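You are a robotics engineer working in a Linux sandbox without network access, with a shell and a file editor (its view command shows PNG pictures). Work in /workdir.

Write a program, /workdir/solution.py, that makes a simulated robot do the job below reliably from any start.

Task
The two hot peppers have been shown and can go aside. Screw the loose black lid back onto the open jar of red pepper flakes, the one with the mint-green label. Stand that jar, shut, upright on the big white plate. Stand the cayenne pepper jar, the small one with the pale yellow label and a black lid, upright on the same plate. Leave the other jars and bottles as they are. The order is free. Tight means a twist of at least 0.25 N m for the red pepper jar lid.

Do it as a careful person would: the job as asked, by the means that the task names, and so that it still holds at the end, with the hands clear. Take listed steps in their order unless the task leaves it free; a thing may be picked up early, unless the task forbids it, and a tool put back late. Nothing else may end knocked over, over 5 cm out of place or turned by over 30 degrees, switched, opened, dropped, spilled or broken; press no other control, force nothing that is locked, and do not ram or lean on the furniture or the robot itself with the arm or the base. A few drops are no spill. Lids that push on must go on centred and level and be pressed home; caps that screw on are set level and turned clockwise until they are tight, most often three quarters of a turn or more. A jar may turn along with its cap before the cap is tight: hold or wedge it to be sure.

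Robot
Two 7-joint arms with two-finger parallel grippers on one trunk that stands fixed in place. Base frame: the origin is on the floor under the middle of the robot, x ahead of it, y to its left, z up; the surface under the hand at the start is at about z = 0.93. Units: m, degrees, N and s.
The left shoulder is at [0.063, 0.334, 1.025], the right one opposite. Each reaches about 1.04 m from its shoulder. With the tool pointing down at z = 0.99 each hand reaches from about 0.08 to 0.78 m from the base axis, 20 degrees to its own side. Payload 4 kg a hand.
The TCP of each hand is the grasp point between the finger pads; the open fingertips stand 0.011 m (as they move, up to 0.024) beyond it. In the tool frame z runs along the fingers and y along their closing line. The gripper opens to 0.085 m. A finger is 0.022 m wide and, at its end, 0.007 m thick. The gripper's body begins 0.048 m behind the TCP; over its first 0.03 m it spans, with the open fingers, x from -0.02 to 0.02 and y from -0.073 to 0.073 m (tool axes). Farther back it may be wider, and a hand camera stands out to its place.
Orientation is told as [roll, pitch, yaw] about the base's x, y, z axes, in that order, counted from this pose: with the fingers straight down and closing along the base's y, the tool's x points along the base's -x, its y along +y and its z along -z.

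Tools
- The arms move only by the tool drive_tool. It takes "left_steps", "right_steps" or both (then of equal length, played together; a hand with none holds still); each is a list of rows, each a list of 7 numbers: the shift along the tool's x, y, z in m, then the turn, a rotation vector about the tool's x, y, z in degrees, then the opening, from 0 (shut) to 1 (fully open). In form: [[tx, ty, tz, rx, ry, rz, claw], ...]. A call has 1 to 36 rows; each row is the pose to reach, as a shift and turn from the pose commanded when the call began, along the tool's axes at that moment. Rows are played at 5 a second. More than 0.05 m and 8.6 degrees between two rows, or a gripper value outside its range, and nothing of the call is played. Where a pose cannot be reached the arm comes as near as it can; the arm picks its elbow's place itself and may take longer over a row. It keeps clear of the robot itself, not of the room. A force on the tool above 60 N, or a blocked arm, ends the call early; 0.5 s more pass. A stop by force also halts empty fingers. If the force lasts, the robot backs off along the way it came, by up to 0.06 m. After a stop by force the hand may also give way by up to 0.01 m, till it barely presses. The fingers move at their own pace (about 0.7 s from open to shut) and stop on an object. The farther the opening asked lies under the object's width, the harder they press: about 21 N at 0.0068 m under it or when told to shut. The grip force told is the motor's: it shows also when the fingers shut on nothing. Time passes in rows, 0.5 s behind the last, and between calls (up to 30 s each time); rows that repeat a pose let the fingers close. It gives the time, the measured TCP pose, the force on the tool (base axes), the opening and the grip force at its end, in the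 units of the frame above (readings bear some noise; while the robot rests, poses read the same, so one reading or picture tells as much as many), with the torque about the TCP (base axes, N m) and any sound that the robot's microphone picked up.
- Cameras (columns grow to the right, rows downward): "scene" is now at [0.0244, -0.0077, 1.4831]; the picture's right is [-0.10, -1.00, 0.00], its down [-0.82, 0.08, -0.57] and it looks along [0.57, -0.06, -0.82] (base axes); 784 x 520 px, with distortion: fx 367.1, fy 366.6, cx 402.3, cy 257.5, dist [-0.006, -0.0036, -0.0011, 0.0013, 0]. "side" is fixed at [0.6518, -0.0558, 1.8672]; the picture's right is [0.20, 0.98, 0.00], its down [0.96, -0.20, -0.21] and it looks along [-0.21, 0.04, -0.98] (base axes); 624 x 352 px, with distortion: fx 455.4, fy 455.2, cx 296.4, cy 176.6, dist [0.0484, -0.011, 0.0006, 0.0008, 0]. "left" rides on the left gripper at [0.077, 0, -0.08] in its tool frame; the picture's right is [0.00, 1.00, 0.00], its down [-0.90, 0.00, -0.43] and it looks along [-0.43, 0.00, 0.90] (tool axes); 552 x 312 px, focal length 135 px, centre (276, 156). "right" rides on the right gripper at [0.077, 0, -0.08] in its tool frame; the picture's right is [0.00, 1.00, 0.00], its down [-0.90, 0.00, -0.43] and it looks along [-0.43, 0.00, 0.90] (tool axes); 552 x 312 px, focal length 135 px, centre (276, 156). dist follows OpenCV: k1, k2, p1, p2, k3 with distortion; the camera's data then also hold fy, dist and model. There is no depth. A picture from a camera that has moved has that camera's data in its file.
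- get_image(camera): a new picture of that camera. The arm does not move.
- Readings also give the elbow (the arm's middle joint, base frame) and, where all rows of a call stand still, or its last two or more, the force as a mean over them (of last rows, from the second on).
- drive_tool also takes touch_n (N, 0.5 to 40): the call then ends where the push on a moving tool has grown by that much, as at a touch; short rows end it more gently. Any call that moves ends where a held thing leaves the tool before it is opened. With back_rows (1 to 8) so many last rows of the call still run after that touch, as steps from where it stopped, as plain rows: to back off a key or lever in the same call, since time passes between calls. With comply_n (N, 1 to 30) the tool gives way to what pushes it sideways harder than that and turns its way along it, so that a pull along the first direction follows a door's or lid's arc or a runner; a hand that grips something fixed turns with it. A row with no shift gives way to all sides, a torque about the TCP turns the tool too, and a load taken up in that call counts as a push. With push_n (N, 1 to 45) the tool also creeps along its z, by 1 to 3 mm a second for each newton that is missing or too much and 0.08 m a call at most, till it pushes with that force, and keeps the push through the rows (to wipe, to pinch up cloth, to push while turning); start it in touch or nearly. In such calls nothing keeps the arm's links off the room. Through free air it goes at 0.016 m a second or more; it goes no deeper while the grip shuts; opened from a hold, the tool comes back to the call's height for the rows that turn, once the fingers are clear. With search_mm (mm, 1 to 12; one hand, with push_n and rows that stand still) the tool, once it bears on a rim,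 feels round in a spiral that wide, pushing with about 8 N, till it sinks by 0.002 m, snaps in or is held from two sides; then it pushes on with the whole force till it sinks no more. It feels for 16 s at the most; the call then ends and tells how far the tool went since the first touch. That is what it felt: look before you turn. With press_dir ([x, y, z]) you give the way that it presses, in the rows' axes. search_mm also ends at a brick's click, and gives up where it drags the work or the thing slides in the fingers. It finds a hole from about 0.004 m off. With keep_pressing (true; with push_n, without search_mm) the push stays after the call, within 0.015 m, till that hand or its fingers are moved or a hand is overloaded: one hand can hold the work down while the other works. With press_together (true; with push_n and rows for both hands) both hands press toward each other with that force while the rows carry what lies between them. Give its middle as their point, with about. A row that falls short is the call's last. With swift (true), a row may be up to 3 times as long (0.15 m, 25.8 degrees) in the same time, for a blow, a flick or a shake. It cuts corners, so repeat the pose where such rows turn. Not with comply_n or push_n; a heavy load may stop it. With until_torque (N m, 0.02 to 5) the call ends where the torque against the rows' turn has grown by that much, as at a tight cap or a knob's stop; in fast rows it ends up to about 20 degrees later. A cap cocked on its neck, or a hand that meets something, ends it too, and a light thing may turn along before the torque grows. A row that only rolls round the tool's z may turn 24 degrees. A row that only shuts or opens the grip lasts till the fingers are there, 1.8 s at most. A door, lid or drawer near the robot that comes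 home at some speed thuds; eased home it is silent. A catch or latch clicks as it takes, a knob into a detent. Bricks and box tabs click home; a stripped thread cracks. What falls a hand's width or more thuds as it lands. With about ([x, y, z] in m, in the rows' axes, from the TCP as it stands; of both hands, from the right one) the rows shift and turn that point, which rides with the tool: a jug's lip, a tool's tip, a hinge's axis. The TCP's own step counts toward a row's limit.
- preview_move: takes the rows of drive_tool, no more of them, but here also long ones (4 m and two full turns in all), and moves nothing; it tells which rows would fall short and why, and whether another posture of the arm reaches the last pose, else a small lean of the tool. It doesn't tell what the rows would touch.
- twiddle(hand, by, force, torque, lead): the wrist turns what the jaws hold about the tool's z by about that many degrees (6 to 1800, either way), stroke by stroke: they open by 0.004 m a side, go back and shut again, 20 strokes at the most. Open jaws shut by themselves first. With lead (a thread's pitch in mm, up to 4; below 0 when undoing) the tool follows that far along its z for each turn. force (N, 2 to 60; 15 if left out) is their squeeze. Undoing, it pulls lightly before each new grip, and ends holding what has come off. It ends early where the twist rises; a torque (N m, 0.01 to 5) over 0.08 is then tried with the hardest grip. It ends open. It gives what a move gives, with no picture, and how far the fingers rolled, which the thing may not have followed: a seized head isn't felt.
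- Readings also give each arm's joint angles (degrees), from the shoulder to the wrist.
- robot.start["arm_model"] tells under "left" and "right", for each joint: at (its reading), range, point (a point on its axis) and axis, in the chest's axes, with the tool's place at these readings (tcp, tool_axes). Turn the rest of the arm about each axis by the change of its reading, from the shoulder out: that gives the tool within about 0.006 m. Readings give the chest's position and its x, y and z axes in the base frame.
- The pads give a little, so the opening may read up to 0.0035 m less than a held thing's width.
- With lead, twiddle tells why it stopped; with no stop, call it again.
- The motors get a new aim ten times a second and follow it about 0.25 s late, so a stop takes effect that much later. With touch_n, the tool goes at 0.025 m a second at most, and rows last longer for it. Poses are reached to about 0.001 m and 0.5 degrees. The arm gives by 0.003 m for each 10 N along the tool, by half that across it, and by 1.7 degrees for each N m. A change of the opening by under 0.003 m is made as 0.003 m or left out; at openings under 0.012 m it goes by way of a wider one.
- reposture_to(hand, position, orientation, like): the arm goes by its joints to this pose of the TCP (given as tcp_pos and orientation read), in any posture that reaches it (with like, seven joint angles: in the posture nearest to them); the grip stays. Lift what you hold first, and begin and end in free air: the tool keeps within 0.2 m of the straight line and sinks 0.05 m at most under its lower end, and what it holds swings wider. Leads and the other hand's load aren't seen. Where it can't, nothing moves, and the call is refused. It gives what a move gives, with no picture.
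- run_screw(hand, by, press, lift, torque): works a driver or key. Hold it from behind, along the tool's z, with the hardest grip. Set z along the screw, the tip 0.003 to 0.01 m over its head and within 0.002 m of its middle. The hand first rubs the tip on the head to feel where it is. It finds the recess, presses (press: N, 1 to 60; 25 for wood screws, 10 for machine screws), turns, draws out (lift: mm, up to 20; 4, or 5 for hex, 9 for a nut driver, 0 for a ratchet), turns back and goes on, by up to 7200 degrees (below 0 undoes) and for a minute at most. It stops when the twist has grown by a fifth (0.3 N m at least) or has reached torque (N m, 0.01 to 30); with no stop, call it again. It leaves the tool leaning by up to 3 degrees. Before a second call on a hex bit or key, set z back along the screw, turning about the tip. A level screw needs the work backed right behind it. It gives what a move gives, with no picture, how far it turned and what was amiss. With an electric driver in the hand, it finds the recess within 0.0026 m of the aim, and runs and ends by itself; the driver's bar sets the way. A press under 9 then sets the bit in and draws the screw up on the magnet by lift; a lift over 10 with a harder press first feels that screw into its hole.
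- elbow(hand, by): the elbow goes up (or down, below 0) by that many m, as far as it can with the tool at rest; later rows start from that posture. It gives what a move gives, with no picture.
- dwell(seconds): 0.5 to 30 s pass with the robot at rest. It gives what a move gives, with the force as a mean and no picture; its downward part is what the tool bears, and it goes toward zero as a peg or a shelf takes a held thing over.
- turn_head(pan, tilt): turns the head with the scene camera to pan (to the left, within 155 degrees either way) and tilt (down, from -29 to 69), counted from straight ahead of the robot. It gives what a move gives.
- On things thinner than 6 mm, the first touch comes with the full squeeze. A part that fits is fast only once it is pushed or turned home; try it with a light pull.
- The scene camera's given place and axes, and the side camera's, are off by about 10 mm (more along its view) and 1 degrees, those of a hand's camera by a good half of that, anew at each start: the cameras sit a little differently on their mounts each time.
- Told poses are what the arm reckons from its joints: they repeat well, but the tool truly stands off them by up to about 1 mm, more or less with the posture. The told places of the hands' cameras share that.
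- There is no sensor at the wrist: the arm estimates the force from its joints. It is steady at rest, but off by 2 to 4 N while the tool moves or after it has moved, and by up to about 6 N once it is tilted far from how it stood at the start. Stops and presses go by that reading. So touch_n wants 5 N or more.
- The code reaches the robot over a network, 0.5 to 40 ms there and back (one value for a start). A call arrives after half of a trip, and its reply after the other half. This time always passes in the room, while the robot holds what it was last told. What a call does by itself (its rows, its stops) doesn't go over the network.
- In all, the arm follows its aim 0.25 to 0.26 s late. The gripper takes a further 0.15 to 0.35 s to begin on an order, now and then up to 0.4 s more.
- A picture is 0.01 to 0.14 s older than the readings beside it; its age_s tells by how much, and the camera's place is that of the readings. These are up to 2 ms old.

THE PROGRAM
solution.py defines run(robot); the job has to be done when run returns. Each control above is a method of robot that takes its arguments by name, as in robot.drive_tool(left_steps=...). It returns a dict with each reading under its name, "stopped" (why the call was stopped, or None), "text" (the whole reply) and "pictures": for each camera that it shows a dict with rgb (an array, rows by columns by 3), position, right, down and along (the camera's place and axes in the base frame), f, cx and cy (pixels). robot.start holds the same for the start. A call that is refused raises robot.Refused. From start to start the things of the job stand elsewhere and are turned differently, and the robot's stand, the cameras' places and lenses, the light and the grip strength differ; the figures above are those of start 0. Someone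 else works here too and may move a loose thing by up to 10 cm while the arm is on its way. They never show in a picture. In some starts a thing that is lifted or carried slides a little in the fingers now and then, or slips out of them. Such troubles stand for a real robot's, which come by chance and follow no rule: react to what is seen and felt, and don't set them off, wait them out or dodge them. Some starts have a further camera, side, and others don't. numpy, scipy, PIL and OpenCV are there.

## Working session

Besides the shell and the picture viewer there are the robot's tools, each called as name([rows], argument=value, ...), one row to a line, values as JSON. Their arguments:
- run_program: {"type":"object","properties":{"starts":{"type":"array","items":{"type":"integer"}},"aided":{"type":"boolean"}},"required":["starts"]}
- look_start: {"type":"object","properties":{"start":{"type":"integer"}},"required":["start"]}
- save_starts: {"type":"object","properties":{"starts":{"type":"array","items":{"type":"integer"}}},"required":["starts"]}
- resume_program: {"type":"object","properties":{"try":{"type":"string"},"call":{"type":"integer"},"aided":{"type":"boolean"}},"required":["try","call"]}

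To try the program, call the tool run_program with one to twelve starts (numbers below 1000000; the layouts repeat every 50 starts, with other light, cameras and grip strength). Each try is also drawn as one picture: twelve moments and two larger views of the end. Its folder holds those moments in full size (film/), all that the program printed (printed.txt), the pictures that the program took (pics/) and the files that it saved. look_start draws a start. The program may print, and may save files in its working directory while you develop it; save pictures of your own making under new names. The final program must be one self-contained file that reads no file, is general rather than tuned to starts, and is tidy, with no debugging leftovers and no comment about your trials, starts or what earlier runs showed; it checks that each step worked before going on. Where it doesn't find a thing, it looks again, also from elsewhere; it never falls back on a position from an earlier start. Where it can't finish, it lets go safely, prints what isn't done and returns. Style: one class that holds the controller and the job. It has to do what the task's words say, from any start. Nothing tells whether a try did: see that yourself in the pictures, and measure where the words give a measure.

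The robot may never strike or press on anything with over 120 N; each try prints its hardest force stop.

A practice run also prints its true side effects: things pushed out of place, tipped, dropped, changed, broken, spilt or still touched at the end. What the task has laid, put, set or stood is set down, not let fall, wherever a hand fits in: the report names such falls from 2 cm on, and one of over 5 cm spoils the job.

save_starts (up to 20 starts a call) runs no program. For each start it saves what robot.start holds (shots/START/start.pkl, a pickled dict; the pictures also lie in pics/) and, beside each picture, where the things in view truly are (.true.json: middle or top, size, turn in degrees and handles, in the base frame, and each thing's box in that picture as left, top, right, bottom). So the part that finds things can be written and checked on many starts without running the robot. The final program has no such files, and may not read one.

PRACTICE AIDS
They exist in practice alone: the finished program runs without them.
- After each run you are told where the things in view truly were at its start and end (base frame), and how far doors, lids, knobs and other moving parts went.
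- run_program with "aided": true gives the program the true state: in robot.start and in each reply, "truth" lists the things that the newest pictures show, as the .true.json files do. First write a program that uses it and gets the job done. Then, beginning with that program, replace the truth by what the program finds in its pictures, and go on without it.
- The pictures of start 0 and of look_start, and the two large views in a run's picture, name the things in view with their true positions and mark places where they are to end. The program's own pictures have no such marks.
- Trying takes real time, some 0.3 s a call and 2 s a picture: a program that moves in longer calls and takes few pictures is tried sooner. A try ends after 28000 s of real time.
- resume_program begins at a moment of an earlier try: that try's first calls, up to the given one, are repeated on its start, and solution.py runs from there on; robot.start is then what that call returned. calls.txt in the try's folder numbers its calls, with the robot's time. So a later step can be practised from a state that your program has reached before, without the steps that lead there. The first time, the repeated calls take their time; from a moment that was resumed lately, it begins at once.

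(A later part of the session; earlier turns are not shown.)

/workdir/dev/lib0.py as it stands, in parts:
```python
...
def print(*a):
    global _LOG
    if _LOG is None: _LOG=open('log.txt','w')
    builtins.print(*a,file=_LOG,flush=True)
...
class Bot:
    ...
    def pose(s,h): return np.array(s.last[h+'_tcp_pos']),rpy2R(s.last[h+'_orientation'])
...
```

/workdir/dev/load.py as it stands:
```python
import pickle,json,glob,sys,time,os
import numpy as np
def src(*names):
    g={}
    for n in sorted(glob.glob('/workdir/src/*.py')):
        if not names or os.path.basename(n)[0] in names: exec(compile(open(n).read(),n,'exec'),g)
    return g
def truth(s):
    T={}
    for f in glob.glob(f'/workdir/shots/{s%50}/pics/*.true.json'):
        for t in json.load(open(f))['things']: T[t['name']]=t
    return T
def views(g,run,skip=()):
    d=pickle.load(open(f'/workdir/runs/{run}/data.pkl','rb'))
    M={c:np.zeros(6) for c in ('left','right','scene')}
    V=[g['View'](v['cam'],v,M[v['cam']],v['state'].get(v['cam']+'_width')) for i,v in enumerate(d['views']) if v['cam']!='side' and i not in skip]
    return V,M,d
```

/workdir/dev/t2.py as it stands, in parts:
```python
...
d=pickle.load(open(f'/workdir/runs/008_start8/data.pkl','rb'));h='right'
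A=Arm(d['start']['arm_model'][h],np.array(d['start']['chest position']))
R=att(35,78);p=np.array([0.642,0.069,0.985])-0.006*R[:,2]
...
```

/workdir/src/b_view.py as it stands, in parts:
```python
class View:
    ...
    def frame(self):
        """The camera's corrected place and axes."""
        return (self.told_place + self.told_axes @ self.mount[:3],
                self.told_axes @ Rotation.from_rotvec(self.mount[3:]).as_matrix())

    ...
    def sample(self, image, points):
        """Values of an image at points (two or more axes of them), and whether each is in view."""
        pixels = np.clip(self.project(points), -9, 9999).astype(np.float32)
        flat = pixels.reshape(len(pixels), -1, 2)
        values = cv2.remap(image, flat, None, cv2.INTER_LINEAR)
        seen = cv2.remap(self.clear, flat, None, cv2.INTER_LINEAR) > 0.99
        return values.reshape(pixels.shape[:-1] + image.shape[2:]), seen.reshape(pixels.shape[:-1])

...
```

View /workdir/pics/v.png

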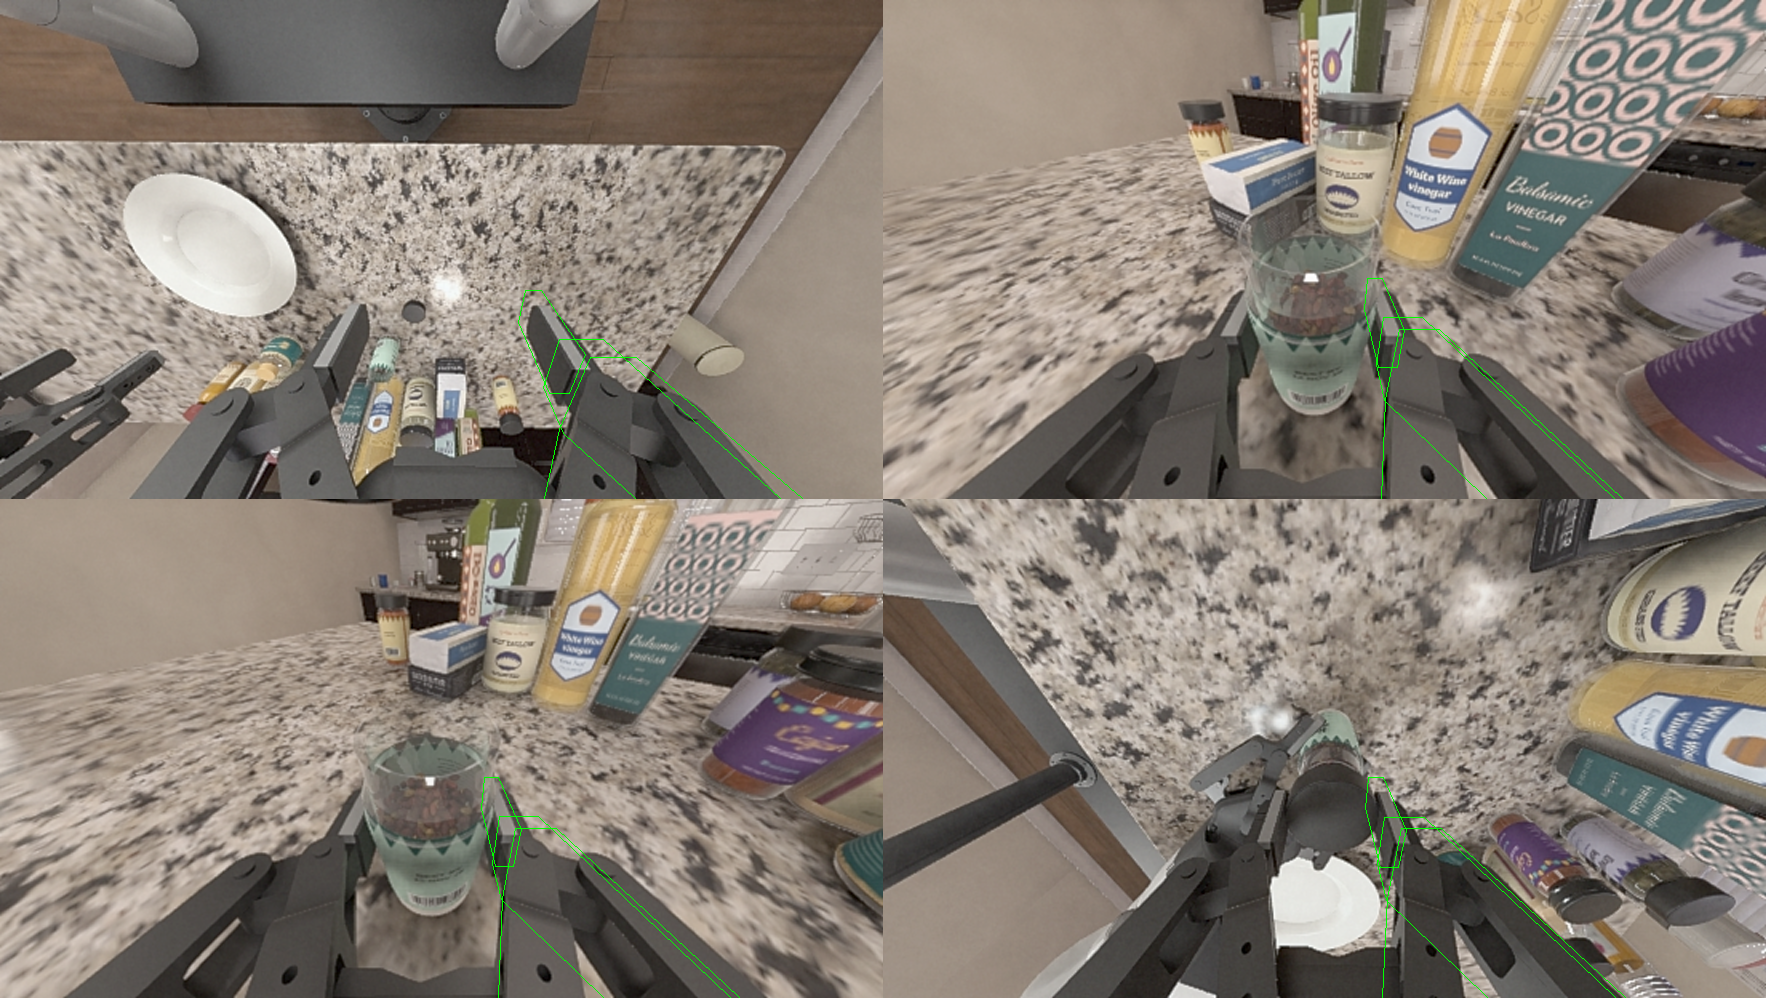

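```bash
cd /workdir && for s in 54 63 104 113; do echo == $s; cut -c1-210 runs/010_start$s/log.txt | sed 's/      truth//' | grep -v "^ pre\|^ near"; done; ls runs/010_start63/pics | grep png | tr '\n' ' '; ls runs/010_start104/pics | grep png | tr '\n' ' '
```

```text
== 54
 grip red pepper jar lid ([0.55, 0.13, 0.938], -90.0, 0) [0.5503, 0.1301, 0.9544] 0.0485 26.6 12.8
 carry red pepper jar lid ([0.55, 0.13, 0.951], -90.0, 0) [0.5501, 0.13, 0.9669] 0.0485 26.2 13.5
 carry red pepper jar lid ([0.55, 0.13, 1.078], -90.0, 0) [0.5498, 0.1304, 1.0941] 0.0485 26.9 15.3
 carry red pepper jar lid ([0.359, 0.42, 1.078], -90.0, 0) [0.3593, 0.4202, 1.0943] 0.0485 26.3 18.7
 carry red pepper jar lid ([0.36, 0.42, 0.938], -90.0, 0) [0.3601, 0.4196, 0.9542] 0.0485 27.2 20.4
 end red pepper jar lid ([0.36, 0.42, 0.938], -90.0, 0) [0.3597, 0.4199, 1.1147] 0.0804 0.1 23.7
 grip cayenne pepper jar ([0.61, 0.259, 0.982], 136.0, 0) [0.6096, 0.2598, 1.0037] 0.0475 26.8 30.9
 carry cayenne pepper jar ([0.61, 0.26, 0.994], 136.0, 0) [0.6094, 0.2599, 1.0163] 0.0475 26.4 31.7
 carry cayenne pepper jar ([0.61, 0.26, 1.032], 136.0, 0) [0.6098, 0.2599, 1.0539] 0.0475 26.7 32.6
 carry cayenne pepper jar ([0.38, 0.298, 1.032], 136.0, 0) [0.3799, 0.2985, 1.0551] 0.0475 26.6 35.2
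 carry cayenne pepper jar ([0.38, 0.299, 0.982], 136.0, 0) [0.3797, 0.2999, 1.0041] 0.0475 27.0 36.4
 end cayenne pepper jar ([0.38, 0.299, 0.982], 136.0, 0) [0.3799, 0.3004, 1.1245] 0.0799 0.0 39.7
 grip red pepper jar ([0.666, -0.019, 0.982], 64.0, 0) [0.6664, -0.019, 1.0043] 0.0468 26.8 46.6
 carry red pepper jar ([0.666, -0.019, 0.993], 64.0, 0) [0.666, -0.0182, 1.0159] 0.0468 26.8 47.5
 carry red pepper jar ([0.674, -0.022, 0.984], 64.0, 8) [0.6667, -0.0187, 1.055] 0.0415 12.8 48.6
   ! 50.2 stopped in row 6 (left hand): the held thing left the tool; the commanded pose is now the measured one ['stopped in row 6 (left hand): the held thing left the tool; the commanded pose is now the measu
 carry red pepper jar ([0.618, 0.059, 0.954], 46.0, 90) [0.5774, 0.07, 1.0533] 0.024 1.9 50.2
 after red pepper jar ([0.618, 0.059, 0.954], 46.0, 90) [0.5774, 0.0701, 1.0532] 0.0 21.9 51.8
 end red pepper jar ([0.618, 0.059, 0.954], 46.0, 90) [0.5778, 0.0703, 1.1737] 0.0804 0.0 55.6
== 63
   ! 3.1 None ['right hand out of reach, approached as far as the arm can: row 10 (row 10: joint 6, 7 at its end (1 is at the shoulder); short by 0.01 m and 7.0 degrees)']
 grip red pepper jar lid ([0.551, 0.13, 0.938], -90.0, 0) [0.551, 0.1304, 0.9547] 0.0483 26.7 11.2
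 carry red pepper jar lid ([0.551, 0.13, 0.95], -90.0, 0) [0.551, 0.1303, 0.9669] 0.0483 26.6 12.0
 carry red pepper jar lid ([0.551, 0.13, 1.079], -90.0, 0) [0.5504, 0.1305, 1.0954] 0.0483 27.0 13.9
   ! 17.5 stopped in row 14 (left hand): the held thing left the tool; the commanded pose is now the measured one ['stopped in row 14 (left hand): the held thing left the tool; the commanded pose is now the mea
 carry red pepper jar lid ([0.353, 0.474, 0.938], 130.0, 179) [0.3599, 0.42, 1.0939] 0.036 1.5 17.5
 after red pepper jar lid ([0.353, 0.474, 0.938], 130.0, 180) [0.36, 0.4201, 1.0938] 0.0 20.9 19.1
 end red pepper jar lid ([0.353, 0.474, 0.938], 130.0, 180) [0.3603, 0.4194, 1.2533] 0.0805 0.1 23.3
 grip cayenne pepper jar ([0.585, 0.294, 0.982], 164.0, 0) [0.5851, 0.2927, 1.0037] 0.0479 26.6 30.6
 carry cayenne pepper jar ([0.584, 0.295, 0.982], 163.0, 0) [0.5846, 0.2934, 1.0167] 0.0479 0.0 31.3
 carry cayenne pepper jar ([0.585, 0.294, 1.019], 163.0, 0) [0.5845, 0.2932, 1.0538] 0.0476 26.5 32.3
 carry cayenne pepper jar ([0.38, 0.3, 1.02], 163.0, 0) [0.3801, 0.2992, 1.0542] 0.0476 26.5 34.7
 carry cayenne pepper jar ([0.382, 0.302, 0.981], 163.0, 0) [0.3823, 0.3015, 1.0132] 0.0476 27.1 35.9
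 end cayenne pepper jar ([0.382, 0.302, 0.982], 163.0, 0) [0.3799, 0.3, 1.1243] 0.0805 0.1 39.5
 grip red pepper jar ([0.655, -0.003, 0.982], -33.0, 0) [0.6538, -0.0052, 1.0042] 0.0476 27.2 46.3
 carry red pepper jar ([0.654, -0.004, 0.993], -33.0, 0) [0.6535, -0.0053, 1.0153] 0.0476 26.5 47.1
 carry red pepper jar ([0.655, -0.003, 1.031], -33.0, 0) [0.6535, -0.0041, 1.0538] 0.0476 27.0 48.1
 carry red pepper jar ([0.45, 0.201, 1.031], -33.0, 0) [0.4492, 0.2002, 1.0535] 0.0476 26.9 51.1
 carry red pepper jar ([0.45, 0.201, 0.982], -33.0, 0) [0.4497, 0.1997, 1.0044] 0.0476 26.8 52.3
 end red pepper jar ([0.45, 0.201, 0.982], -33.0, 0) [0.4502, 0.2003, 1.1239] 0.0801 0.2 55.6
== 104
 grip red pepper jar lid ([0.55, 0.13, 0.938], -90.0, 0) [0.5504, 0.1303, 0.9542] 0.0484 26.9 13.0
 carry red pepper jar lid ([0.55, 0.13, 0.95], -90.0, 0) [0.5503, 0.1304, 0.9663] 0.0484 25.7 13.8
 carry red pepper jar lid ([0.55, 0.129, 1.078], -90.0, 0) [0.5497, 0.1298, 1.0942] 0.0484 26.5 15.6
   ! 18.9 stopped in row 14 (left hand): the held thing left the tool; the commanded pose is now the measured one ['heard: thud', 'stopped in row 14 (left hand): the held thing left the tool; the commanded pose
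 carry red pepper jar lid ([0.293, 0.452, 0.938], -172.0, 180) [0.3625, 0.4158, 1.0938] 0.0133 1.9 18.9
 after red pepper jar lid ([0.293, 0.452, 0.938], -172.0, 180) [0.3622, 0.4162, 1.0937] 0.0 20.5 20.5
 end red pepper jar lid ([0.293, 0.452, 0.938], -172.0, 180) [0.3619, 0.4161, 1.2536] 0.08 0.1 24.5
 grip cayenne pepper jar ([0.61, 0.26, 0.982], 136.0, 0) [0.6092, 0.2605, 1.0041] 0.0476 26.4 31.5
 carry cayenne pepper jar ([0.61, 0.26, 0.994], 136.0, 0) [0.6095, 0.2604, 1.0158] 0.0476 26.4 32.5
 carry cayenne pepper jar ([0.611, 0.26, 1.032], 136.0, 0) [0.61, 0.2602, 1.0547] 0.0476 26.7 33.5
 carry cayenne pepper jar ([0.38, 0.299, 1.032], 136.0, 0) [0.3791, 0.2996, 1.054] 0.0476 26.9 36.0
 carry cayenne pepper jar ([0.38, 0.299, 0.982], 136.0, 0) [0.3798, 0.2995, 1.004] 0.0476 27.3 37.2
 end cayenne pepper jar ([0.381, 0.299, 0.982], 136.0, 0) [0.3795, 0.3005, 1.1241] 0.08 0.0 40.5
 grip red pepper jar ([0.666, -0.019, 0.982], 64.0, 0) [0.6662, -0.0187, 1.0044] 0.0468 26.9 49.1
 carry red pepper jar ([0.666, -0.018, 0.994], 64.0, 0) [0.6663, -0.0183, 1.0164] 0.0468 26.1 49.9
 carry red pepper jar ([0.666, -0.018, 1.032], 64.0, 0) [0.6665, -0.018, 1.0547] 0.0468 26.7 51.1
 carry red pepper jar ([0.45, 0.2, 1.029], 64.0, 2) [0.4499, 0.1998, 1.0544] 0.0468 27.2 54.4
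 carry red pepper jar ([0.451, 0.201, 0.982], 64.0, 1) [0.4513, 0.2006, 1.0069] 0.0468 26.4 55.6
 end red pepper jar ([0.452, 0.2, 0.982], 64.0, 0) [0.4496, 0.2001, 1.1247] 0.0803 0.1 59.5
== 113
 grip red pepper jar lid ([0.55, 0.13, 0.938], -90.0, 0) [0.5502, 0.1305, 0.9536] 0.0483 23.3 12.7
 carry red pepper jar lid ([0.55, 0.13, 0.951], -90.0, 0) [0.5503, 0.1306, 0.9667] 0.0483 23.6 13.4
 carry red pepper jar lid ([0.55, 0.13, 1.078], -90.0, 0) [0.5501, 0.1303, 1.094] 0.0483 23.3 15.2
 carry red pepper jar lid ([0.36, 0.42, 1.078], -90.0, 0) [0.3593, 0.4205, 1.0937] 0.0483 23.9 18.5
 carry red pepper jar lid ([0.361, 0.42, 0.938], -90.0, 0) [0.3608, 0.4201, 0.954] 0.0483 24.2 20.3
 end red pepper jar lid ([0.361, 0.42, 0.938], -90.0, 0) [0.36, 0.4197, 1.1148] 0.0806 0.1 23.7
 grip cayenne pepper jar ([0.585, 0.293, 0.982], 164.0, 0) [0.5852, 0.2933, 1.0039] 0.0475 24.1 30.7
 carry cayenne pepper jar ([0.584, 0.293, 0.984], 164.0, 1) [0.585, 0.2928, 1.0157] 0.0475 0.2 31.4
 carry cayenne pepper jar ([0.582, 0.293, 1.021], 162.0, 3) [0.5849, 0.2931, 1.0535] 0.0475 23.0 32.4
 carry cayenne pepper jar ([0.373, 0.301, 1.022], 161.0, 8) [0.3798, 0.2997, 1.0539] 0.0475 24.0 34.7
 carry cayenne pepper jar ([0.375, 0.302, 0.984], 161.0, 8) [0.382, 0.3011, 1.0147] 0.0475 23.3 35.9
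 end cayenne pepper jar ([0.367, 0.304, 0.982], 161.0, 0) [0.3796, 0.3005, 1.1242] 0.0802 0.0 39.4
 grip red pepper jar ([0.654, -0.005, 0.982], -34.0, 0) [0.6538, -0.0041, 1.0049] 0.0475 23.1 47.2
 carry red pepper jar ([0.654, -0.004, 0.992], -34.0, 0) [0.6535, -0.0035, 1.0156] 0.0475 23.3 48.0
   ! 49.9 stopped in row 2 (left hand): the held thing left the tool; the commanded pose is now the measured one ['stopped in row 2 (left hand): the held thing left the tool; the commanded pose is now the measu
 carry red pepper jar ([0.653, -0.013, 0.984], -26.0, 11) [0.6551, -0.0027, 1.0635] 0.0 19.2 49.9
 after red pepper jar ([0.653, -0.013, 0.984], -26.0, 11) [0.6552, -0.0027, 1.0635] 0.0 18.6 51.4
 end red pepper jar ([0.655, -0.003, 0.982], -26.0, 0) [0.6555, -0.0039, 1.1826] 0.0806 0.1 55.9
000_left.png 000_right.png 000_scene.png 000_side.png 004_left.png 006_left.png 010_left.png 012_left.png 014_left.png 017_left.png 019_left.png 020_scene.png 023_left.png 026_left.png 028_left.png 031_left.png 034_left.png 036_left.png 038_left.png 040_left.png 044_left.png 046_left.png 048_left.png 052_left.png 054_left.png 056_left.png 059_left.png 061_left.png 064_left.png 000_left.png 000_right.png 000_scene.png 000_side.png 004_left.png 006_left.png 010_left.png 012_left.png 014_left.png 017_left.png 019_left.png 020_scene.png 023_left.png 026_left.png 028_left.png 031_left.png 034_left.png 036_left.png 038_left.png 040_left.png 044_left.png 046_left.png 049_left.png 052_left.png 054_left.png 057_left.png 059_left.png 061_left.png 065_left.png 
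```

```bash
cd /workdir && python3 -c "
import cv2,numpy as np
f=['010_start63/pics/004_left','010_start63/pics/006_left','010_start63/pics/010_left','010_start63/pics/019_left','010_start104/pics/019_left','010_start104/pics/006_left']
im=[cv2.resize(cv2.imread('runs/'+x+'.png')[20:312,126:426],None,fx=2,fy=2,interpolation=cv2.INTER_CUBIC) for x in f]
cv2.imwrite('pics/v.png',np.vstack([np.hstack(im[:3]),np.hstack(im[3:])]))"
```

```text
(no output)
```

View /workdir/pics/v.png

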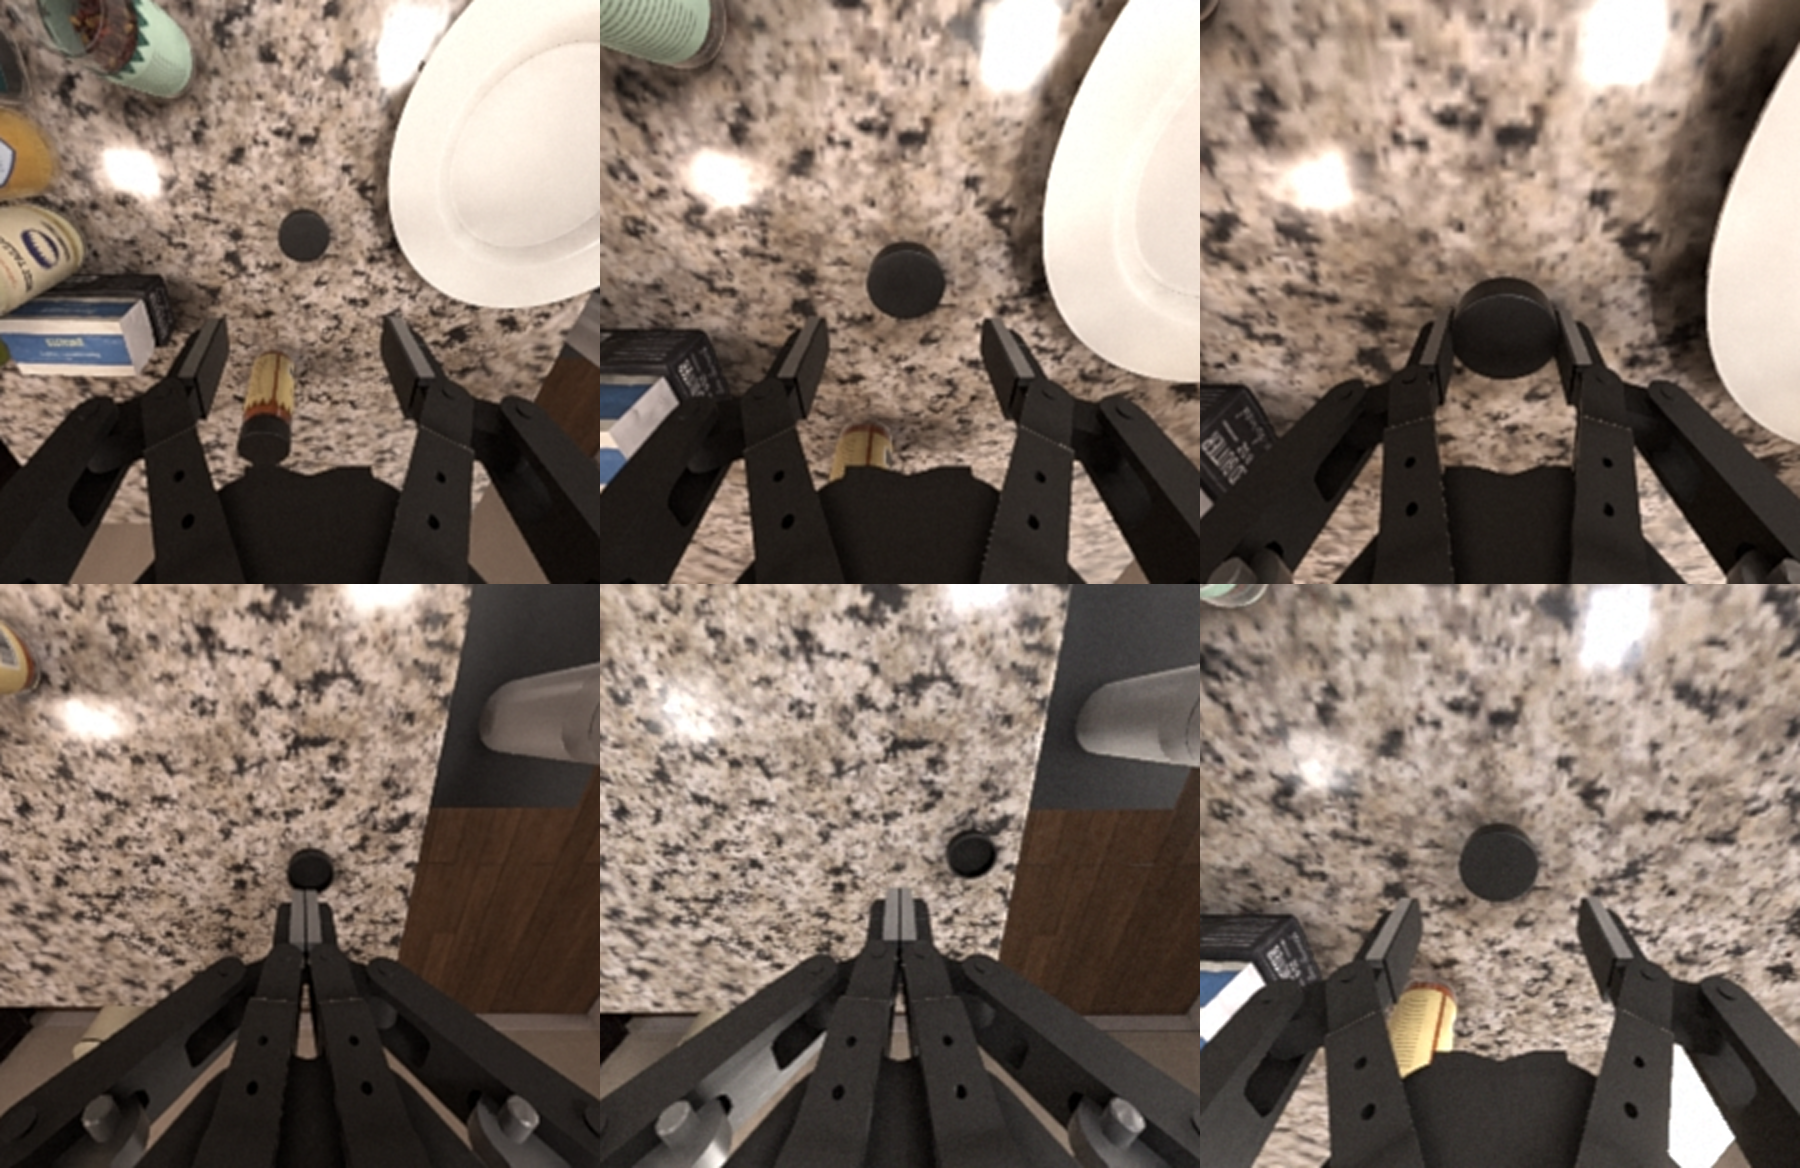

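```bash
cd /workdir/dev && cat > t6.py <<'E'
from load import *
import cv2
g=src('a','b');np.set_printoptions(precision=2,suppress=True,linewidth=170)
rows=[]
def pic(run,n):
    j=json.load(open(f'/workdir/runs/{run}/pics/{n}.json'));j['rgb']=cv2.imread(f'/workdir/runs/{run}/pics/{n}.png')[...,::-1];return j
for name,key in (('red pepper jar',0),('cayenne pepper jar',1)):
  ims=[]
  for run in ('006_start0','006_start9','006_start18','006_start33'):
    V,M,d=views(g,run,skip=(0,1,2,3,23))
    for c,m in pickle.load(open(f'/tmp/M_{run}.pkl','rb')).items(): M[c][:]=m
    c=np.array(truth(int(run.split('start')[1]))[name]['centre']);c[2]=0.93
    def q(v):
        o=v.frame()[0]-c;return np.hypot(*o[:2])/np.linalg.norm(o)**2*v.focal[0]*v.sample(v.grey,(c+[0,0,.04])[None,None])[1].all()
    for v in sorted(V,key=q)[::-1][:3]:
        o=v.frame()[0]-c;f=o*[1,1,0];f/=np.linalg.norm(f);s=np.cross([0,0,1],f)
        h,u=np.mgrid[0.125:-0.02:-0.0005,-0.036:0.036:0.0005]
        P=c+h[...,None]*[0,0,1]+u[...,None]*s+np.sqrt(np.maximum(0.024**2-u*u,0))[...,None]*f
        im=v.sample(v.rgb,P)[0]
        for z in np.arange(0,0.121,0.02): im[int((0.125-z)/0.0005),:12]=(255,0,0)
        im[:,[24,120]]=im[:,[24,120]]*0.6+[0,0,100]
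        ims.append(im)
  rows.append(np.hstack(ims))
cv2.imwrite('/workdir/pics/v.png',np.vstack(rows)[...,::-1].astype(np.uint8))
d=pickle.load(open('/workdir/runs/009_start8/data.pkl','rb'));print(d['start']['arm_model']['right']['range'],d['start']['arm_model']['left']['range'])
E
python3 t6.py
```

```text
[[-175.0, 175.0], [-126.0, 126.0], [-175.0, 175.0], [2.0, 145.0], [-175.0, 175.0], [-117.0, 117.0], [-175.0, 175.0]] [[-175.0, 175.0], [-126.0, 126.0], [-175.0, 175.0], [2.0, 145.0], [-175.0, 175.0], [-117.0, 117.0], [-175.0, 175.0]]
```

View /workdir/pics/v.png

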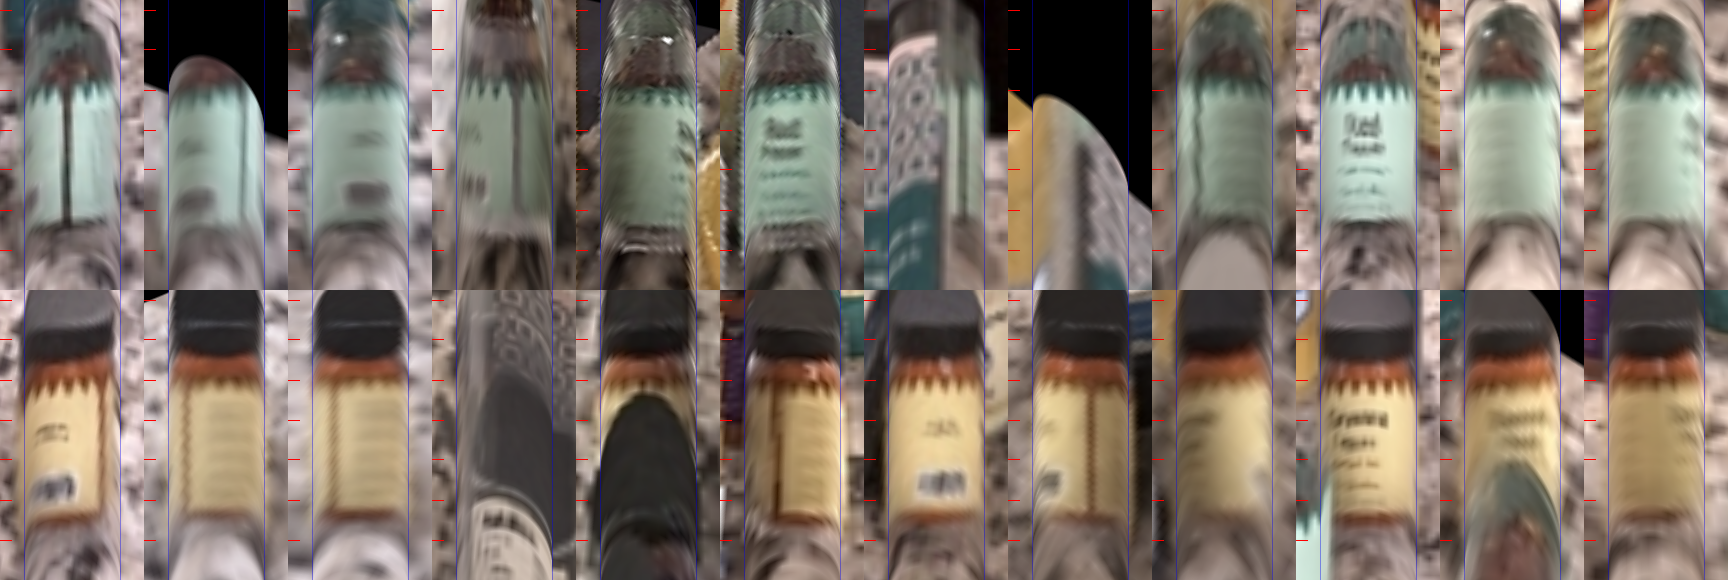

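```bash
cd /workdir
cat > src/a_base.py <<'E'
"""Cap the red pepper jar, then stand it and the cayenne jar on the plate.

The hand cameras survey the counter for a height map and for the things of the job. Then one loop
looks at how matters stand and does the next step that is missing, so a thing that has slipped or
has been moved is simply found and taken up again.

A pose is (x, y, z, heading, tilt, roll): the fingers lean from straight down toward the heading by
the tilt, and at roll 0 they close level, with the camera on top. Units are m, degrees and N.
"""
import itertools
from types import SimpleNamespace

import cv2
import numpy as np
from scipy import ndimage, optimize
from scipy.spatial.transform import Rotation

HANDS = ("left", "right")
SIDE = {"left": 1, "right": -1}
OTHER = {"left": "right", "right": "left"}
UP = np.array([0.0, 0.0, 1.0])
FINGERS_DOWN = np.diag([-1.0, 1.0, -1.0])
FULL_OPENING = 0.085

# Heights of things count from what they stand on.
COUNTER = 0.93
TALLEST = 0.29
JAR_RADIUS, JAR_HEIGHT, SHUT_HEIGHT, LABEL = 0.024, 0.103, 0.107, (0.014, 0.079)
LID_RADIUS, LID_HEIGHT = 0.0245, 0.016
PLATE_RADIUS, PLATE_HEIGHT, PLATE_FLOOR, PLATE_WELL = 0.134, 0.025, 0.009, 0.07

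# The mapped part of the room, with its cell sizes for texture and for heights.
CORNER = np.array([0.15, -0.75])
EXTENT = np.array([1.0, 1.5])
FINE, CELL = 0.0025, 0.005


# ---------------------------------------------------------------- geometry

def unit(vectors):
    return vectors / (np.linalg.norm(vectors, axis=-1, keepdims=True) + 1e-12)


def level(heading):
    """Level unit vectors toward these headings."""
    angle = np.radians(heading)
    return np.stack([np.cos(angle), np.sin(angle), np.zeros_like(angle)], -1)


def tool_axes(poses):
    """The tool's axes, as columns, at these poses."""
    poses = np.asarray(poses, float)
    ahead = level(poses[..., 3])
    tilt, roll = np.radians(poses[..., 4:5]), np.radians(poses[..., 5:6])
    x, z = np.cos(tilt) * ahead + np.sin(tilt) * UP, np.sin(tilt) * ahead - np.cos(tilt) * UP
    y = np.cross(z, x)
    return np.stack([np.cos(roll) * x + np.sin(roll) * y, np.cos(roll) * y - np.sin(roll) * x, z], -1)


def grid(step):
    """Points on the counter's plane all over the mapped area, indexed by x and y."""
    x, y = (CORNER[i] + step * (np.arange(round(EXTENT[i] / step)) + 0.5) for i in (0, 1))
    x, y = np.meshgrid(x, y, indexing="ij")
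    return np.stack([x, y, np.full_like(x, COUNTER)], -1).astype(np.float32)


def lookup(field, points):
    """Values of a map of cells under these points."""
    i = np.clip(((points[..., 0] - CORNER[0]) / CELL).astype(np.int32), 0, field.shape[0] - 1)
    j = np.clip(((points[..., 1] - CORNER[1]) / CELL).astype(np.int32), 0, field.shape[1] - 1)
    return field[i, j]


def disc(radius):
    """Round structuring element, its radius given in cells."""
    n = int(radius + 0.01)
    return (np.hypot(*np.mgrid[-n:n + 1, -n:n + 1]) <= radius + 0.01).astype(np.uint8)


def combine(*ranges):
    """All combinations of the given values, one to a row."""
    return np.array(list(itertools.product(*ranges)), float)


def tip_reach(width):
    """How far the fingertips stand beyond the TCP at an opening."""
    return np.sqrt(0.057 ** 2 - (width / 2 - 0.005) ** 2) - 0.032


def hand_parts(width):
    """The hand as blocks of eight corners in the tool frame: fingers, palm, then the rest."""
    def block(x, y, z, end_y=None):
        return np.array([[[(a, b, c) for a in x] for b in span] for c, span in zip(z, (y, end_y or y))])

    gap, tip = width / 2, tip_reach(width)
    rim = 0.058 + 0.36 * gap
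    finger = [block((-0.011, 0.011), (gap, gap + 0.008), (tip, tip - 0.038)),
              block((-0.015, 0.015), (gap, gap + 0.016), (tip - 0.033, tip - 0.05), (gap, gap + 0.032)),
              block((-0.02, 0.02), (gap, gap + 0.032), (tip - 0.047, -0.085), (0.008, rim))]
    return finger + [part * (1, -1, 1) for part in finger] + [
        block((-0.02, 0.02), (-0.03, 0.03), (-0.052, -0.085)),
        block((-0.02, 0.02), (-rim, rim), (-0.085, -0.11), (-0.04, 0.04)),
        block((-0.036, 0.036), (-0.036, 0.036), (-0.09, -0.27)),
        block((-0.053, -0.03), (-0.016, 0.016), (-0.085, -0.135)),
        block((0.035, 0.097), (-0.014, 0.014), (-0.075, -0.125)),
        block((0.035, 0.075), (-0.046, 0.046), (-0.138, -0.18))]


def hand_points(width, spacing=0.016):
    """Points all over the hand's surface, in the tool frame."""
    points = []
    for part in hand_parts(width):
        for axis in range(3):
            low, high = np.split(part, 2, axis)
            count = int(np.linalg.norm(high - low, axis=-1).max() / spacing) + 2
            part = np.concatenate([low + (high - low) * k for k in np.linspace(0, 1, count)], axis)
        outer = np.ones(part.shape[:3], bool)
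        outer[1:-1, 1:-1, 1:-1] = False
        points.append(part[outer])
    return np.concatenate(points)


# ---------------------------------------------------------------- the arms

def make_arm(model, chest):
    """An arm's joints in the base frame, from the robot's own description."""
    axes = unit(np.array(model["axis"], float))
    return SimpleNamespace(
        zero=np.radians(model["at"]), limits=np.radians(model["range"]), axes=axes,
        skews=np.array([np.cross(np.eye(3), axis) for axis in axes]),
        pivots=np.array(model["point"]) + chest, tcp=np.array(model["tcp"]) + chest,
        tool=Rotation.from_matrix(np.array(model["tool_axes"]).T).as_matrix())


def forward(arm, joints):
    """TCP, tool axes, joint places and joint axes for each row of joint angles."""
    frame, shift = np.eye(3)[None], np.zeros((len(joints), 3))
    pivots, axes = np.zeros((2, len(joints), 7, 3))
    for k, (pivot, skew) in enumerate(zip(arm.pivots, arm.skews)):
        pivots[:, k], axes[:, k] = frame @ pivot + shift, frame @ arm.axes[k]
        angle = (joints[:, k] - arm.zero[k])[:, None, None]
        frame = frame @ (np.eye(3) + np.sin(angle) * skew + (1 - np.cos(angle)) * (skew @ skew))
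        shift = pivots[:, k] - frame @ pivot
    return frame @ arm.tcp + shift, frame @ arm.tool, pivots, axes


def follow(arm, joints, paths, rounds=2):
    """How the arm would follow each path: joints, joint places and shortfall at every pose."""
    joints = np.array(np.broadcast_to(joints, (len(paths), 7)))
    wanted = tool_axes(paths)
    trace = []
    for k in range(paths.shape[1]):
        for _ in range(rounds + 1):
            reached = joints
            tcp, tool, pivots, axes = forward(arm, joints)
            twist = np.cross(tool, wanted[:, k], axis=1).sum(-1) / 2
            error = np.c_[paths[:, k, :3] - tcp, 0.3 * twist]
            rates = np.concatenate([np.cross(axes, tcp[:, None] - pivots), 0.3 * axes], -1)
            damped = rates.transpose(0, 2, 1) @ rates + 1e-4 * np.eye(6)
            step = (rates @ np.linalg.solve(damped, error[..., None]))[..., 0]
            step /= np.maximum(1, np.abs(step).max(1, keepdims=True) / 0.3)
            joints = np.clip(joints + step, *arm.limits.T)
        trace.append((reached, pivots, np.linalg.norm(error, axis=1)))
    return [np.stack(column, 1) for column in zip(*trace)]


def link_points(pivots):
    """Points along the middle of upper arm, forearm and wrist."""
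    shares = np.linspace(0, 1, 7)[:, None]
    return np.concatenate([pivots[..., [a], :] * (1 - shares) + pivots[..., [b], :] * shares
                           for a, b in ((1, 3), (3, 5), (5, 6))], -2)
E
cat > src/b_view.py <<'E'


# ---------------------------------------------------------------- pictures

def make_view(camera, picture, mount, covers):
    """A picture with its camera. `mount` is the camera's shift and turn off its told place,
    and `covers` are the corners of the robot's parts that may hide something."""
    return SimpleNamespace(
        camera=camera, mount=mount, covers=covers, rgb=np.asarray(picture["rgb"], np.float32),
        told_place=np.asarray(picture["position"], float), dist=picture.get("dist"),
        told_axes=np.array([picture[key] for key in ("right", "down", "along")], float).T,
        focal=np.array([picture["f"], picture.get("fy", picture["f"])]),
        centre=np.array([picture["cx"], picture["cy"]]) - 0.5)


def seat_camera(view):
    """Work out the camera's true place and axes from its mount."""
    view.place = view.told_place + view.told_axes @ view.mount[:3]
    view.axes = view.told_axes @ Rotation.from_rotvec(view.mount[3:]).as_matrix()


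def project(view, points):
    """Pixels of points; those behind the camera land far outside the picture."""
    local = (points - view.place).astype(np.float32) @ view.axes.astype(np.float32)
    depth = np.maximum(local[..., 2], 1e-4)
    x, y = local[..., 0] / depth, local[..., 1] / depth
    if view.dist is not None:
        k1, k2, p1, p2, k3 = map(float, view.dist)
        x, y = np.clip(x, -2, 2), np.clip(y, -2, 2)
        r = x * x + y * y
        k = 1 + r * (k1 + r * (k2 + r * k3))
        x, y = (x * k + 2 * p1 * x * y + p2 * (r + 2 * x * x),
                y * k + 2 * p2 * x * y + p1 * (r + 2 * y * y))
    return np.stack([x, y], -1) * view.focal + view.centre


def on_counter(view, pixels):
    """Where the rays through these pixels meet the counter's plane."""
    flat = (pixels - view.centre) / view.focal
    if view.dist is not None:
        flat = cv2.undistortPoints(flat[:, None], np.eye(3), np.asarray(view.dist, float))[:, 0]
    rays = np.c_[flat, np.ones(len(flat))] @ view.axes.T
    return view.place + rays * ((COUNTER - view.place[2]) / rays[:, 2])[:, None]


def read(image, pixels):
    """An image's values at pixels, which come in two or more axes; zero outside it."""
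    flat = np.clip(pixels, -9, 9999).astype(np.float32).reshape(len(pixels), -1, 2)
    return cv2.remap(image, flat, None, cv2.INTER_LINEAR).reshape(pixels.shape[:-1] + image.shape[2:])


def mask_robot(view, border):
    """Mark as clear all of the picture that the robot does not cover."""
    seat_camera(view)
    view.clear = np.ones(view.rgb.shape[:2], np.float32)
    for corners in view.covers:
        corners = corners[(corners - view.place) @ view.axes[:, 2] > 0.008]
        if len(corners):
            hull = cv2.convexHull(project(view, corners).round().astype(np.int32))
            cv2.fillConvexPoly(view.clear, hull, 0)
            cv2.polylines(view.clear, [hull], True, 0, 2 * border + 1)


def plan_view(view):
    """The picture laid onto the counter: its colours, its fine texture, and where they are of use."""
    points = grid(FINE)
    pixels = project(view, points)
    depth = (points - view.place) @ view.axes[:, 2]
    sharp = depth ** 2 / (view.place[2] - COUNTER) / view.focal[0] < 0.011
    rgb = cv2.GaussianBlur(read(view.rgb, pixels), (0, 0), 0.9)
    grey = np.log(rgb.mean(2) + 25)
    return SimpleNamespace(rgb=rgb, texture=grey - cv2.GaussianBlur(grey, (0, 0), 4),
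                           seen=sharp & (read(view.clear, pixels) > 0.99))


def match_speckles(plans, reach, half=14):
    """Patches of the counter that two views share: both views and the place in each."""
    points, margin, pairs = grid(FINE), half + reach, []
    for i, j in itertools.product(*(range(margin, n - margin, 24) for n in points.shape[:2])):
        wide = np.s_[i - margin:i + margin + 1, j - margin:j + margin + 1]
        patch = np.s_[i - half:i + half + 1, j - half:j + half + 1]
        seeing = [k for k, plan in enumerate(plans) if plan.seen[patch].all()]
        for a, b in zip(seeing, np.roll(seeing, 1 + (i + j) // 24 % max(1, len(seeing) - 1))):
            fit = cv2.matchTemplate(plans[b].texture[wide], plans[a].texture[patch], cv2.TM_CCOEFF_NORMED)
            u, v = np.unravel_index(fit.argmax(), fit.shape)
            if a != b and fit[u, v] > 0.65 and 0 < min(u, v) and max(u, v) < 2 * reach:
                du, dv = ((m[0] - m[2]) / (2 * (m[0] - 2 * m[1] + m[2]) - 1e-9)
                          for m in (fit[u - 1:u + 2, v], fit[u, v - 1:v + 2]))
                found = points[i, j] + FINE * np.r_[u - reach + du, v - reach + dv, 0]
                pairs.append(((a, b), (points[i, j], found)))
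    return pairs


def calibrate(views, mounts):
    """Adjust the cameras' mounts till the counter's speckles coincide in all views."""
    names = sorted(mounts)
    spread = np.concatenate([np.repeat((0.012, 0.018) if name == "scene" else (0.006, 0.01), 3)
                             for name in names])
    for reach in (12, 3):
        for view in views:
            mask_robot(view, 6)
        pairs = match_speckles([plan_view(view) for view in views], reach)
        if len(pairs) < 50:
            return False
        owners, spots = np.array([pair[0] for pair in pairs]), np.array([pair[1] for pair in pairs])
        pixels = [project(view, spots[owners == k]) for k, view in enumerate(views)]

        def misfit(values):
            for name, mount in zip(names, (values * spread).reshape(-1, 6)):
                mounts[name][:] = mount
            for k, view in enumerate(views):
                seat_camera(view)
                if len(pixels[k]):
                    spots[owners == k] = on_counter(view, pixels[k])
            return np.r_[(spots[:, 0, :2] - spots[:, 1, :2]).ravel() / 0.001, values]

        first = np.concatenate([mounts[name] for name in names]) / spread
        misfit(optimize.least_squares(misfit, first, loss="soft_l1", diff_step=None, x_scale=1.0, max_nfev=25).x)
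    return True


def tints(colours):
    """How far red exceeds green and green exceeds blue, the counter's colour being (1, 1, 1)."""
    size = colours.mean(-1) + 0.25
    return (colours[..., 0] - colours[..., 1]) / size, (colours[..., 1] - colours[..., 2]) / size


def bare_counter(views):
    """For each view, where it shows the bare counter: grey speckles that other views agree on.
    Also gives the counter's colour in each view."""
    def smooth(image):
        return cv2.GaussianBlur(image, (0, 0), 2.5)

    plans = [plan_view(view) for view in views]
    means = [smooth(plan.texture) for plan in plans]
    spreads = [np.sqrt(smooth(plan.texture ** 2) - mean ** 2 + 0.015 ** 2) for plan, mean in zip(plans, means)]
    alike = {}
    for a, b in itertools.combinations(range(len(views)), 2):
        if np.linalg.norm(views[a].place - views[b].place) > 0.08:
            shared = smooth(plans[a].texture * plans[b].texture) - means[a] * means[b]
            alike[a, b] = np.packbits(shared > 0.72 * spreads[a] * spreads[b], axis=1)

    def agreed(usable):
        votes = np.zeros((len(views),) + usable[0].shape, np.uint8)
        for (a, b), same in alike.items():
            both = np.unpackbits(same, axis=1) & usable[a] & usable[b]
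            votes[a] += both
            votes[b] += both
        return [cv2.morphologyEx(np.uint8(vote >= 2), cv2.MORPH_OPEN, disc(2)) > 0 for vote in votes]

    rough = agreed([plan.seen for plan in plans])
    whites = [np.median(plan.rgb[bare] if bare.any() else plan.rgb[plan.seen], 0)
              for plan, bare in zip(plans, rough)]
    greys = [np.abs(np.array(tints(plan.rgb / white)) + 0.005).max(0) < 0.06
             for plan, white in zip(plans, whites)]
    return agreed([plan.seen & grey for plan, grey in zip(plans, greys)]), whites


def carve(views, bares):
    """The counter's outline, where it is bare, and the height of all that stands on it.

    Wherever no view shows the counter something may stand, as high as no line of sight to the
    bare counter passes through it."""
    sightings = np.sum(bares, 0)
    labels, _ = ndimage.label(sightings >= 3)
    sizes = np.bincount(labels.ravel())
    main = (labels > 0) & (sizes[labels] > 3000)
    outline = np.zeros(main.shape, np.uint8)
    cv2.fillConvexPoly(outline, cv2.convexHull(cv2.findNonZero(np.uint8(main))), 1)
    hidden = cv2.morphologyEx(np.uint8(sightings < 2) & outline, cv2.MORPH_OPEN, disc(3))
    hidden = cv2.morphologyEx(hidden, cv2.MORPH_CLOSE, disc(3))
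    outline, hidden = outline[::2, ::2] > 0, hidden[::2, ::2] | hidden[1::2, 1::2] > 0
    levels = np.arange(0, TALLEST, 0.005)
    points = grid(CELL)[hidden][:, None] + levels[:, None] * UP
    through = np.zeros(points.shape[:2], int)
    for view, bare in zip(views, bares):
        stretch = (view.place[2] - COUNTER) / (view.place[2] - COUNTER - levels)
        landing = view.place[:2] + (points[..., :2] - view.place[:2]) * stretch[:, None]
        core = cv2.erode(np.float32(bare), disc(1))
        through += read(core, ((landing - CORNER) / FINE - 0.5)[..., ::-1]) > 0.5
    solid = ndimage.binary_opening(through == 0, np.ones((1, 2)))
    height = np.zeros(hidden.shape, np.float32)
    height[hidden] = np.maximum((solid * (levels + 0.005)).max(1), 0.02)
    return outline, outline & ~hidden, height
E
cat > dev/load.py <<'E'
import pickle,json,glob,sys,time,os
import numpy as np,cv2
np.set_printoptions(precision=3,suppress=True,linewidth=170)
def src(*names):
    g={}
    for n in sorted(glob.glob('/workdir/src/*.py')):
        if not names or os.path.basename(n)[0] in names: exec(compile(open(n).read(),n,'exec'),g)
    return g
def truth(s):
    T={}
    for f in glob.glob(f'/workdir/shots/{s%50}/pics/*.true.json'):
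        for t in json.load(open(f))['things']: T[t['name']]=t
    return T
def covers(g,state,arms):
    from scipy.spatial.transform import Rotation
    C=[]
    for h in ('left','right'):
        R=Rotation.from_euler('xyz',state[h+'_orientation'],degrees=True).as_matrix()@g['FINGERS_DOWN']
        C+=[(h,k,p.reshape(-1,3)@R.T+state[h+'_tcp_pos']) for k,p in enumerate(g['hand_parts'](state[h+'_width']))]
        P=g['forward'](arms[h],np.radians([state[h+'_joint angles']]))[2][0];cube=g['combine'](*[(-.045,.045)]*3)
        C+=[(h,20,np.r_[P[a]+cube,P[b]+cube]) for a,b in ((1,3),(3,5),(5,6))]
    return C
def views(g,run,skip=()):
    d=pickle.load(open(f'/workdir/runs/{run}/data.pkl','rb'))
    arms={h:g['make_arm'](d['start']['arm_model'][h],np.array(d['start']['chest position'])) for h in ('left','right')}
    M={c:np.zeros(6) for c in ('left','right','scene')}
    V=[g['make_view'](v['cam'],v,M[v['cam']],[c for h,k,c in covers(g,v['state'],arms) if h!=v['cam'] or k<7]) for i,v in enumerate(d['views']) if v['cam']!='side' and i not in skip]
    return V,M,d
E
cat > dev/t4.py <<'E'
from load import *
g=src('a','b');out=[]
for run in ('006_start0','006_start9','006_start18','006_start33'):
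    V,M,d=views(g,run,skip=(0,1,2,3,23))
    t=time.time();g['calibrate'](V,M);t1=time.time()
    print({c:np.r_[m[:3]*1000,np.degrees(m[3:])].round(1).tolist() for c,m in M.items()})
    for v in V:g['mask_robot'](v,3)
    B,W=g['bare_counter'](V);t2=time.time()
    o,bare,H=g['carve'](V,B);print(t1-t,t2-t1,time.time()-t2)
    pickle.dump((M,W,o,bare,H),open(f'/tmp/M_{run}.pkl','wb'))
    im=cv2.applyColorMap(np.uint8(H/0.3*255),cv2.COLORMAP_TURBO);im[~o]=0
    out.append(cv2.resize(im[::-1,::-1],None,fx=2.6,fy=2.6,interpolation=cv2.INTER_NEAREST))
cv2.imwrite('/workdir/pics/v.png',np.vstack([np.hstack(out[:2]),np.hstack(out[2:])]))
E
cd dev && python3 t4.py
```

```text
{'left': [-3.0, 2.6, 8.4, -0.4, -0.2, 0.2], 'right': [-5.6, -2.9, 6.8, 0.4, 0.6, 0.1], 'scene': [2.1, -0.4, 6.2, -0.5, 0.4, 0.3]}
4.21516489982605 1.5363781452178955 0.45607471466064453
{'left': [3.2, 3.0, -4.1, -0.4, -0.4, -0.3], 'right': [-5.6, -0.9, -7.9, -0.7, -0.3, 0.2], 'scene': [-2.5, -2.8, 9.3, 0.1, -0.5, 0.4]}
3.94704532623291 1.4592535495758057 0.5806584358215332
{'left': [0.4, -4.4, 12.2, -0.2, -0.4, 0.3], 'right': [-2.4, -6.2, 14.5, -0.1, 0.0, -0.9], 'scene': [-10.3, -6.7, -8.9, -0.4, 0.9, 0.9]}
4.307283878326416 1.319267749786377 0.4947195053100586
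{'left': [-2.1, 3.4, 5.7, 0.1, 0.0, -0.3], 'right': [-1.6, -0.3, -8.0, -0.2, 0.0, 0.3], 'scene': [13.2, 1.3, -1.6, 1.1, -1.3, 0.8]}
3.9971272945404053 1.4006874561309814 0.5358426570892334
```

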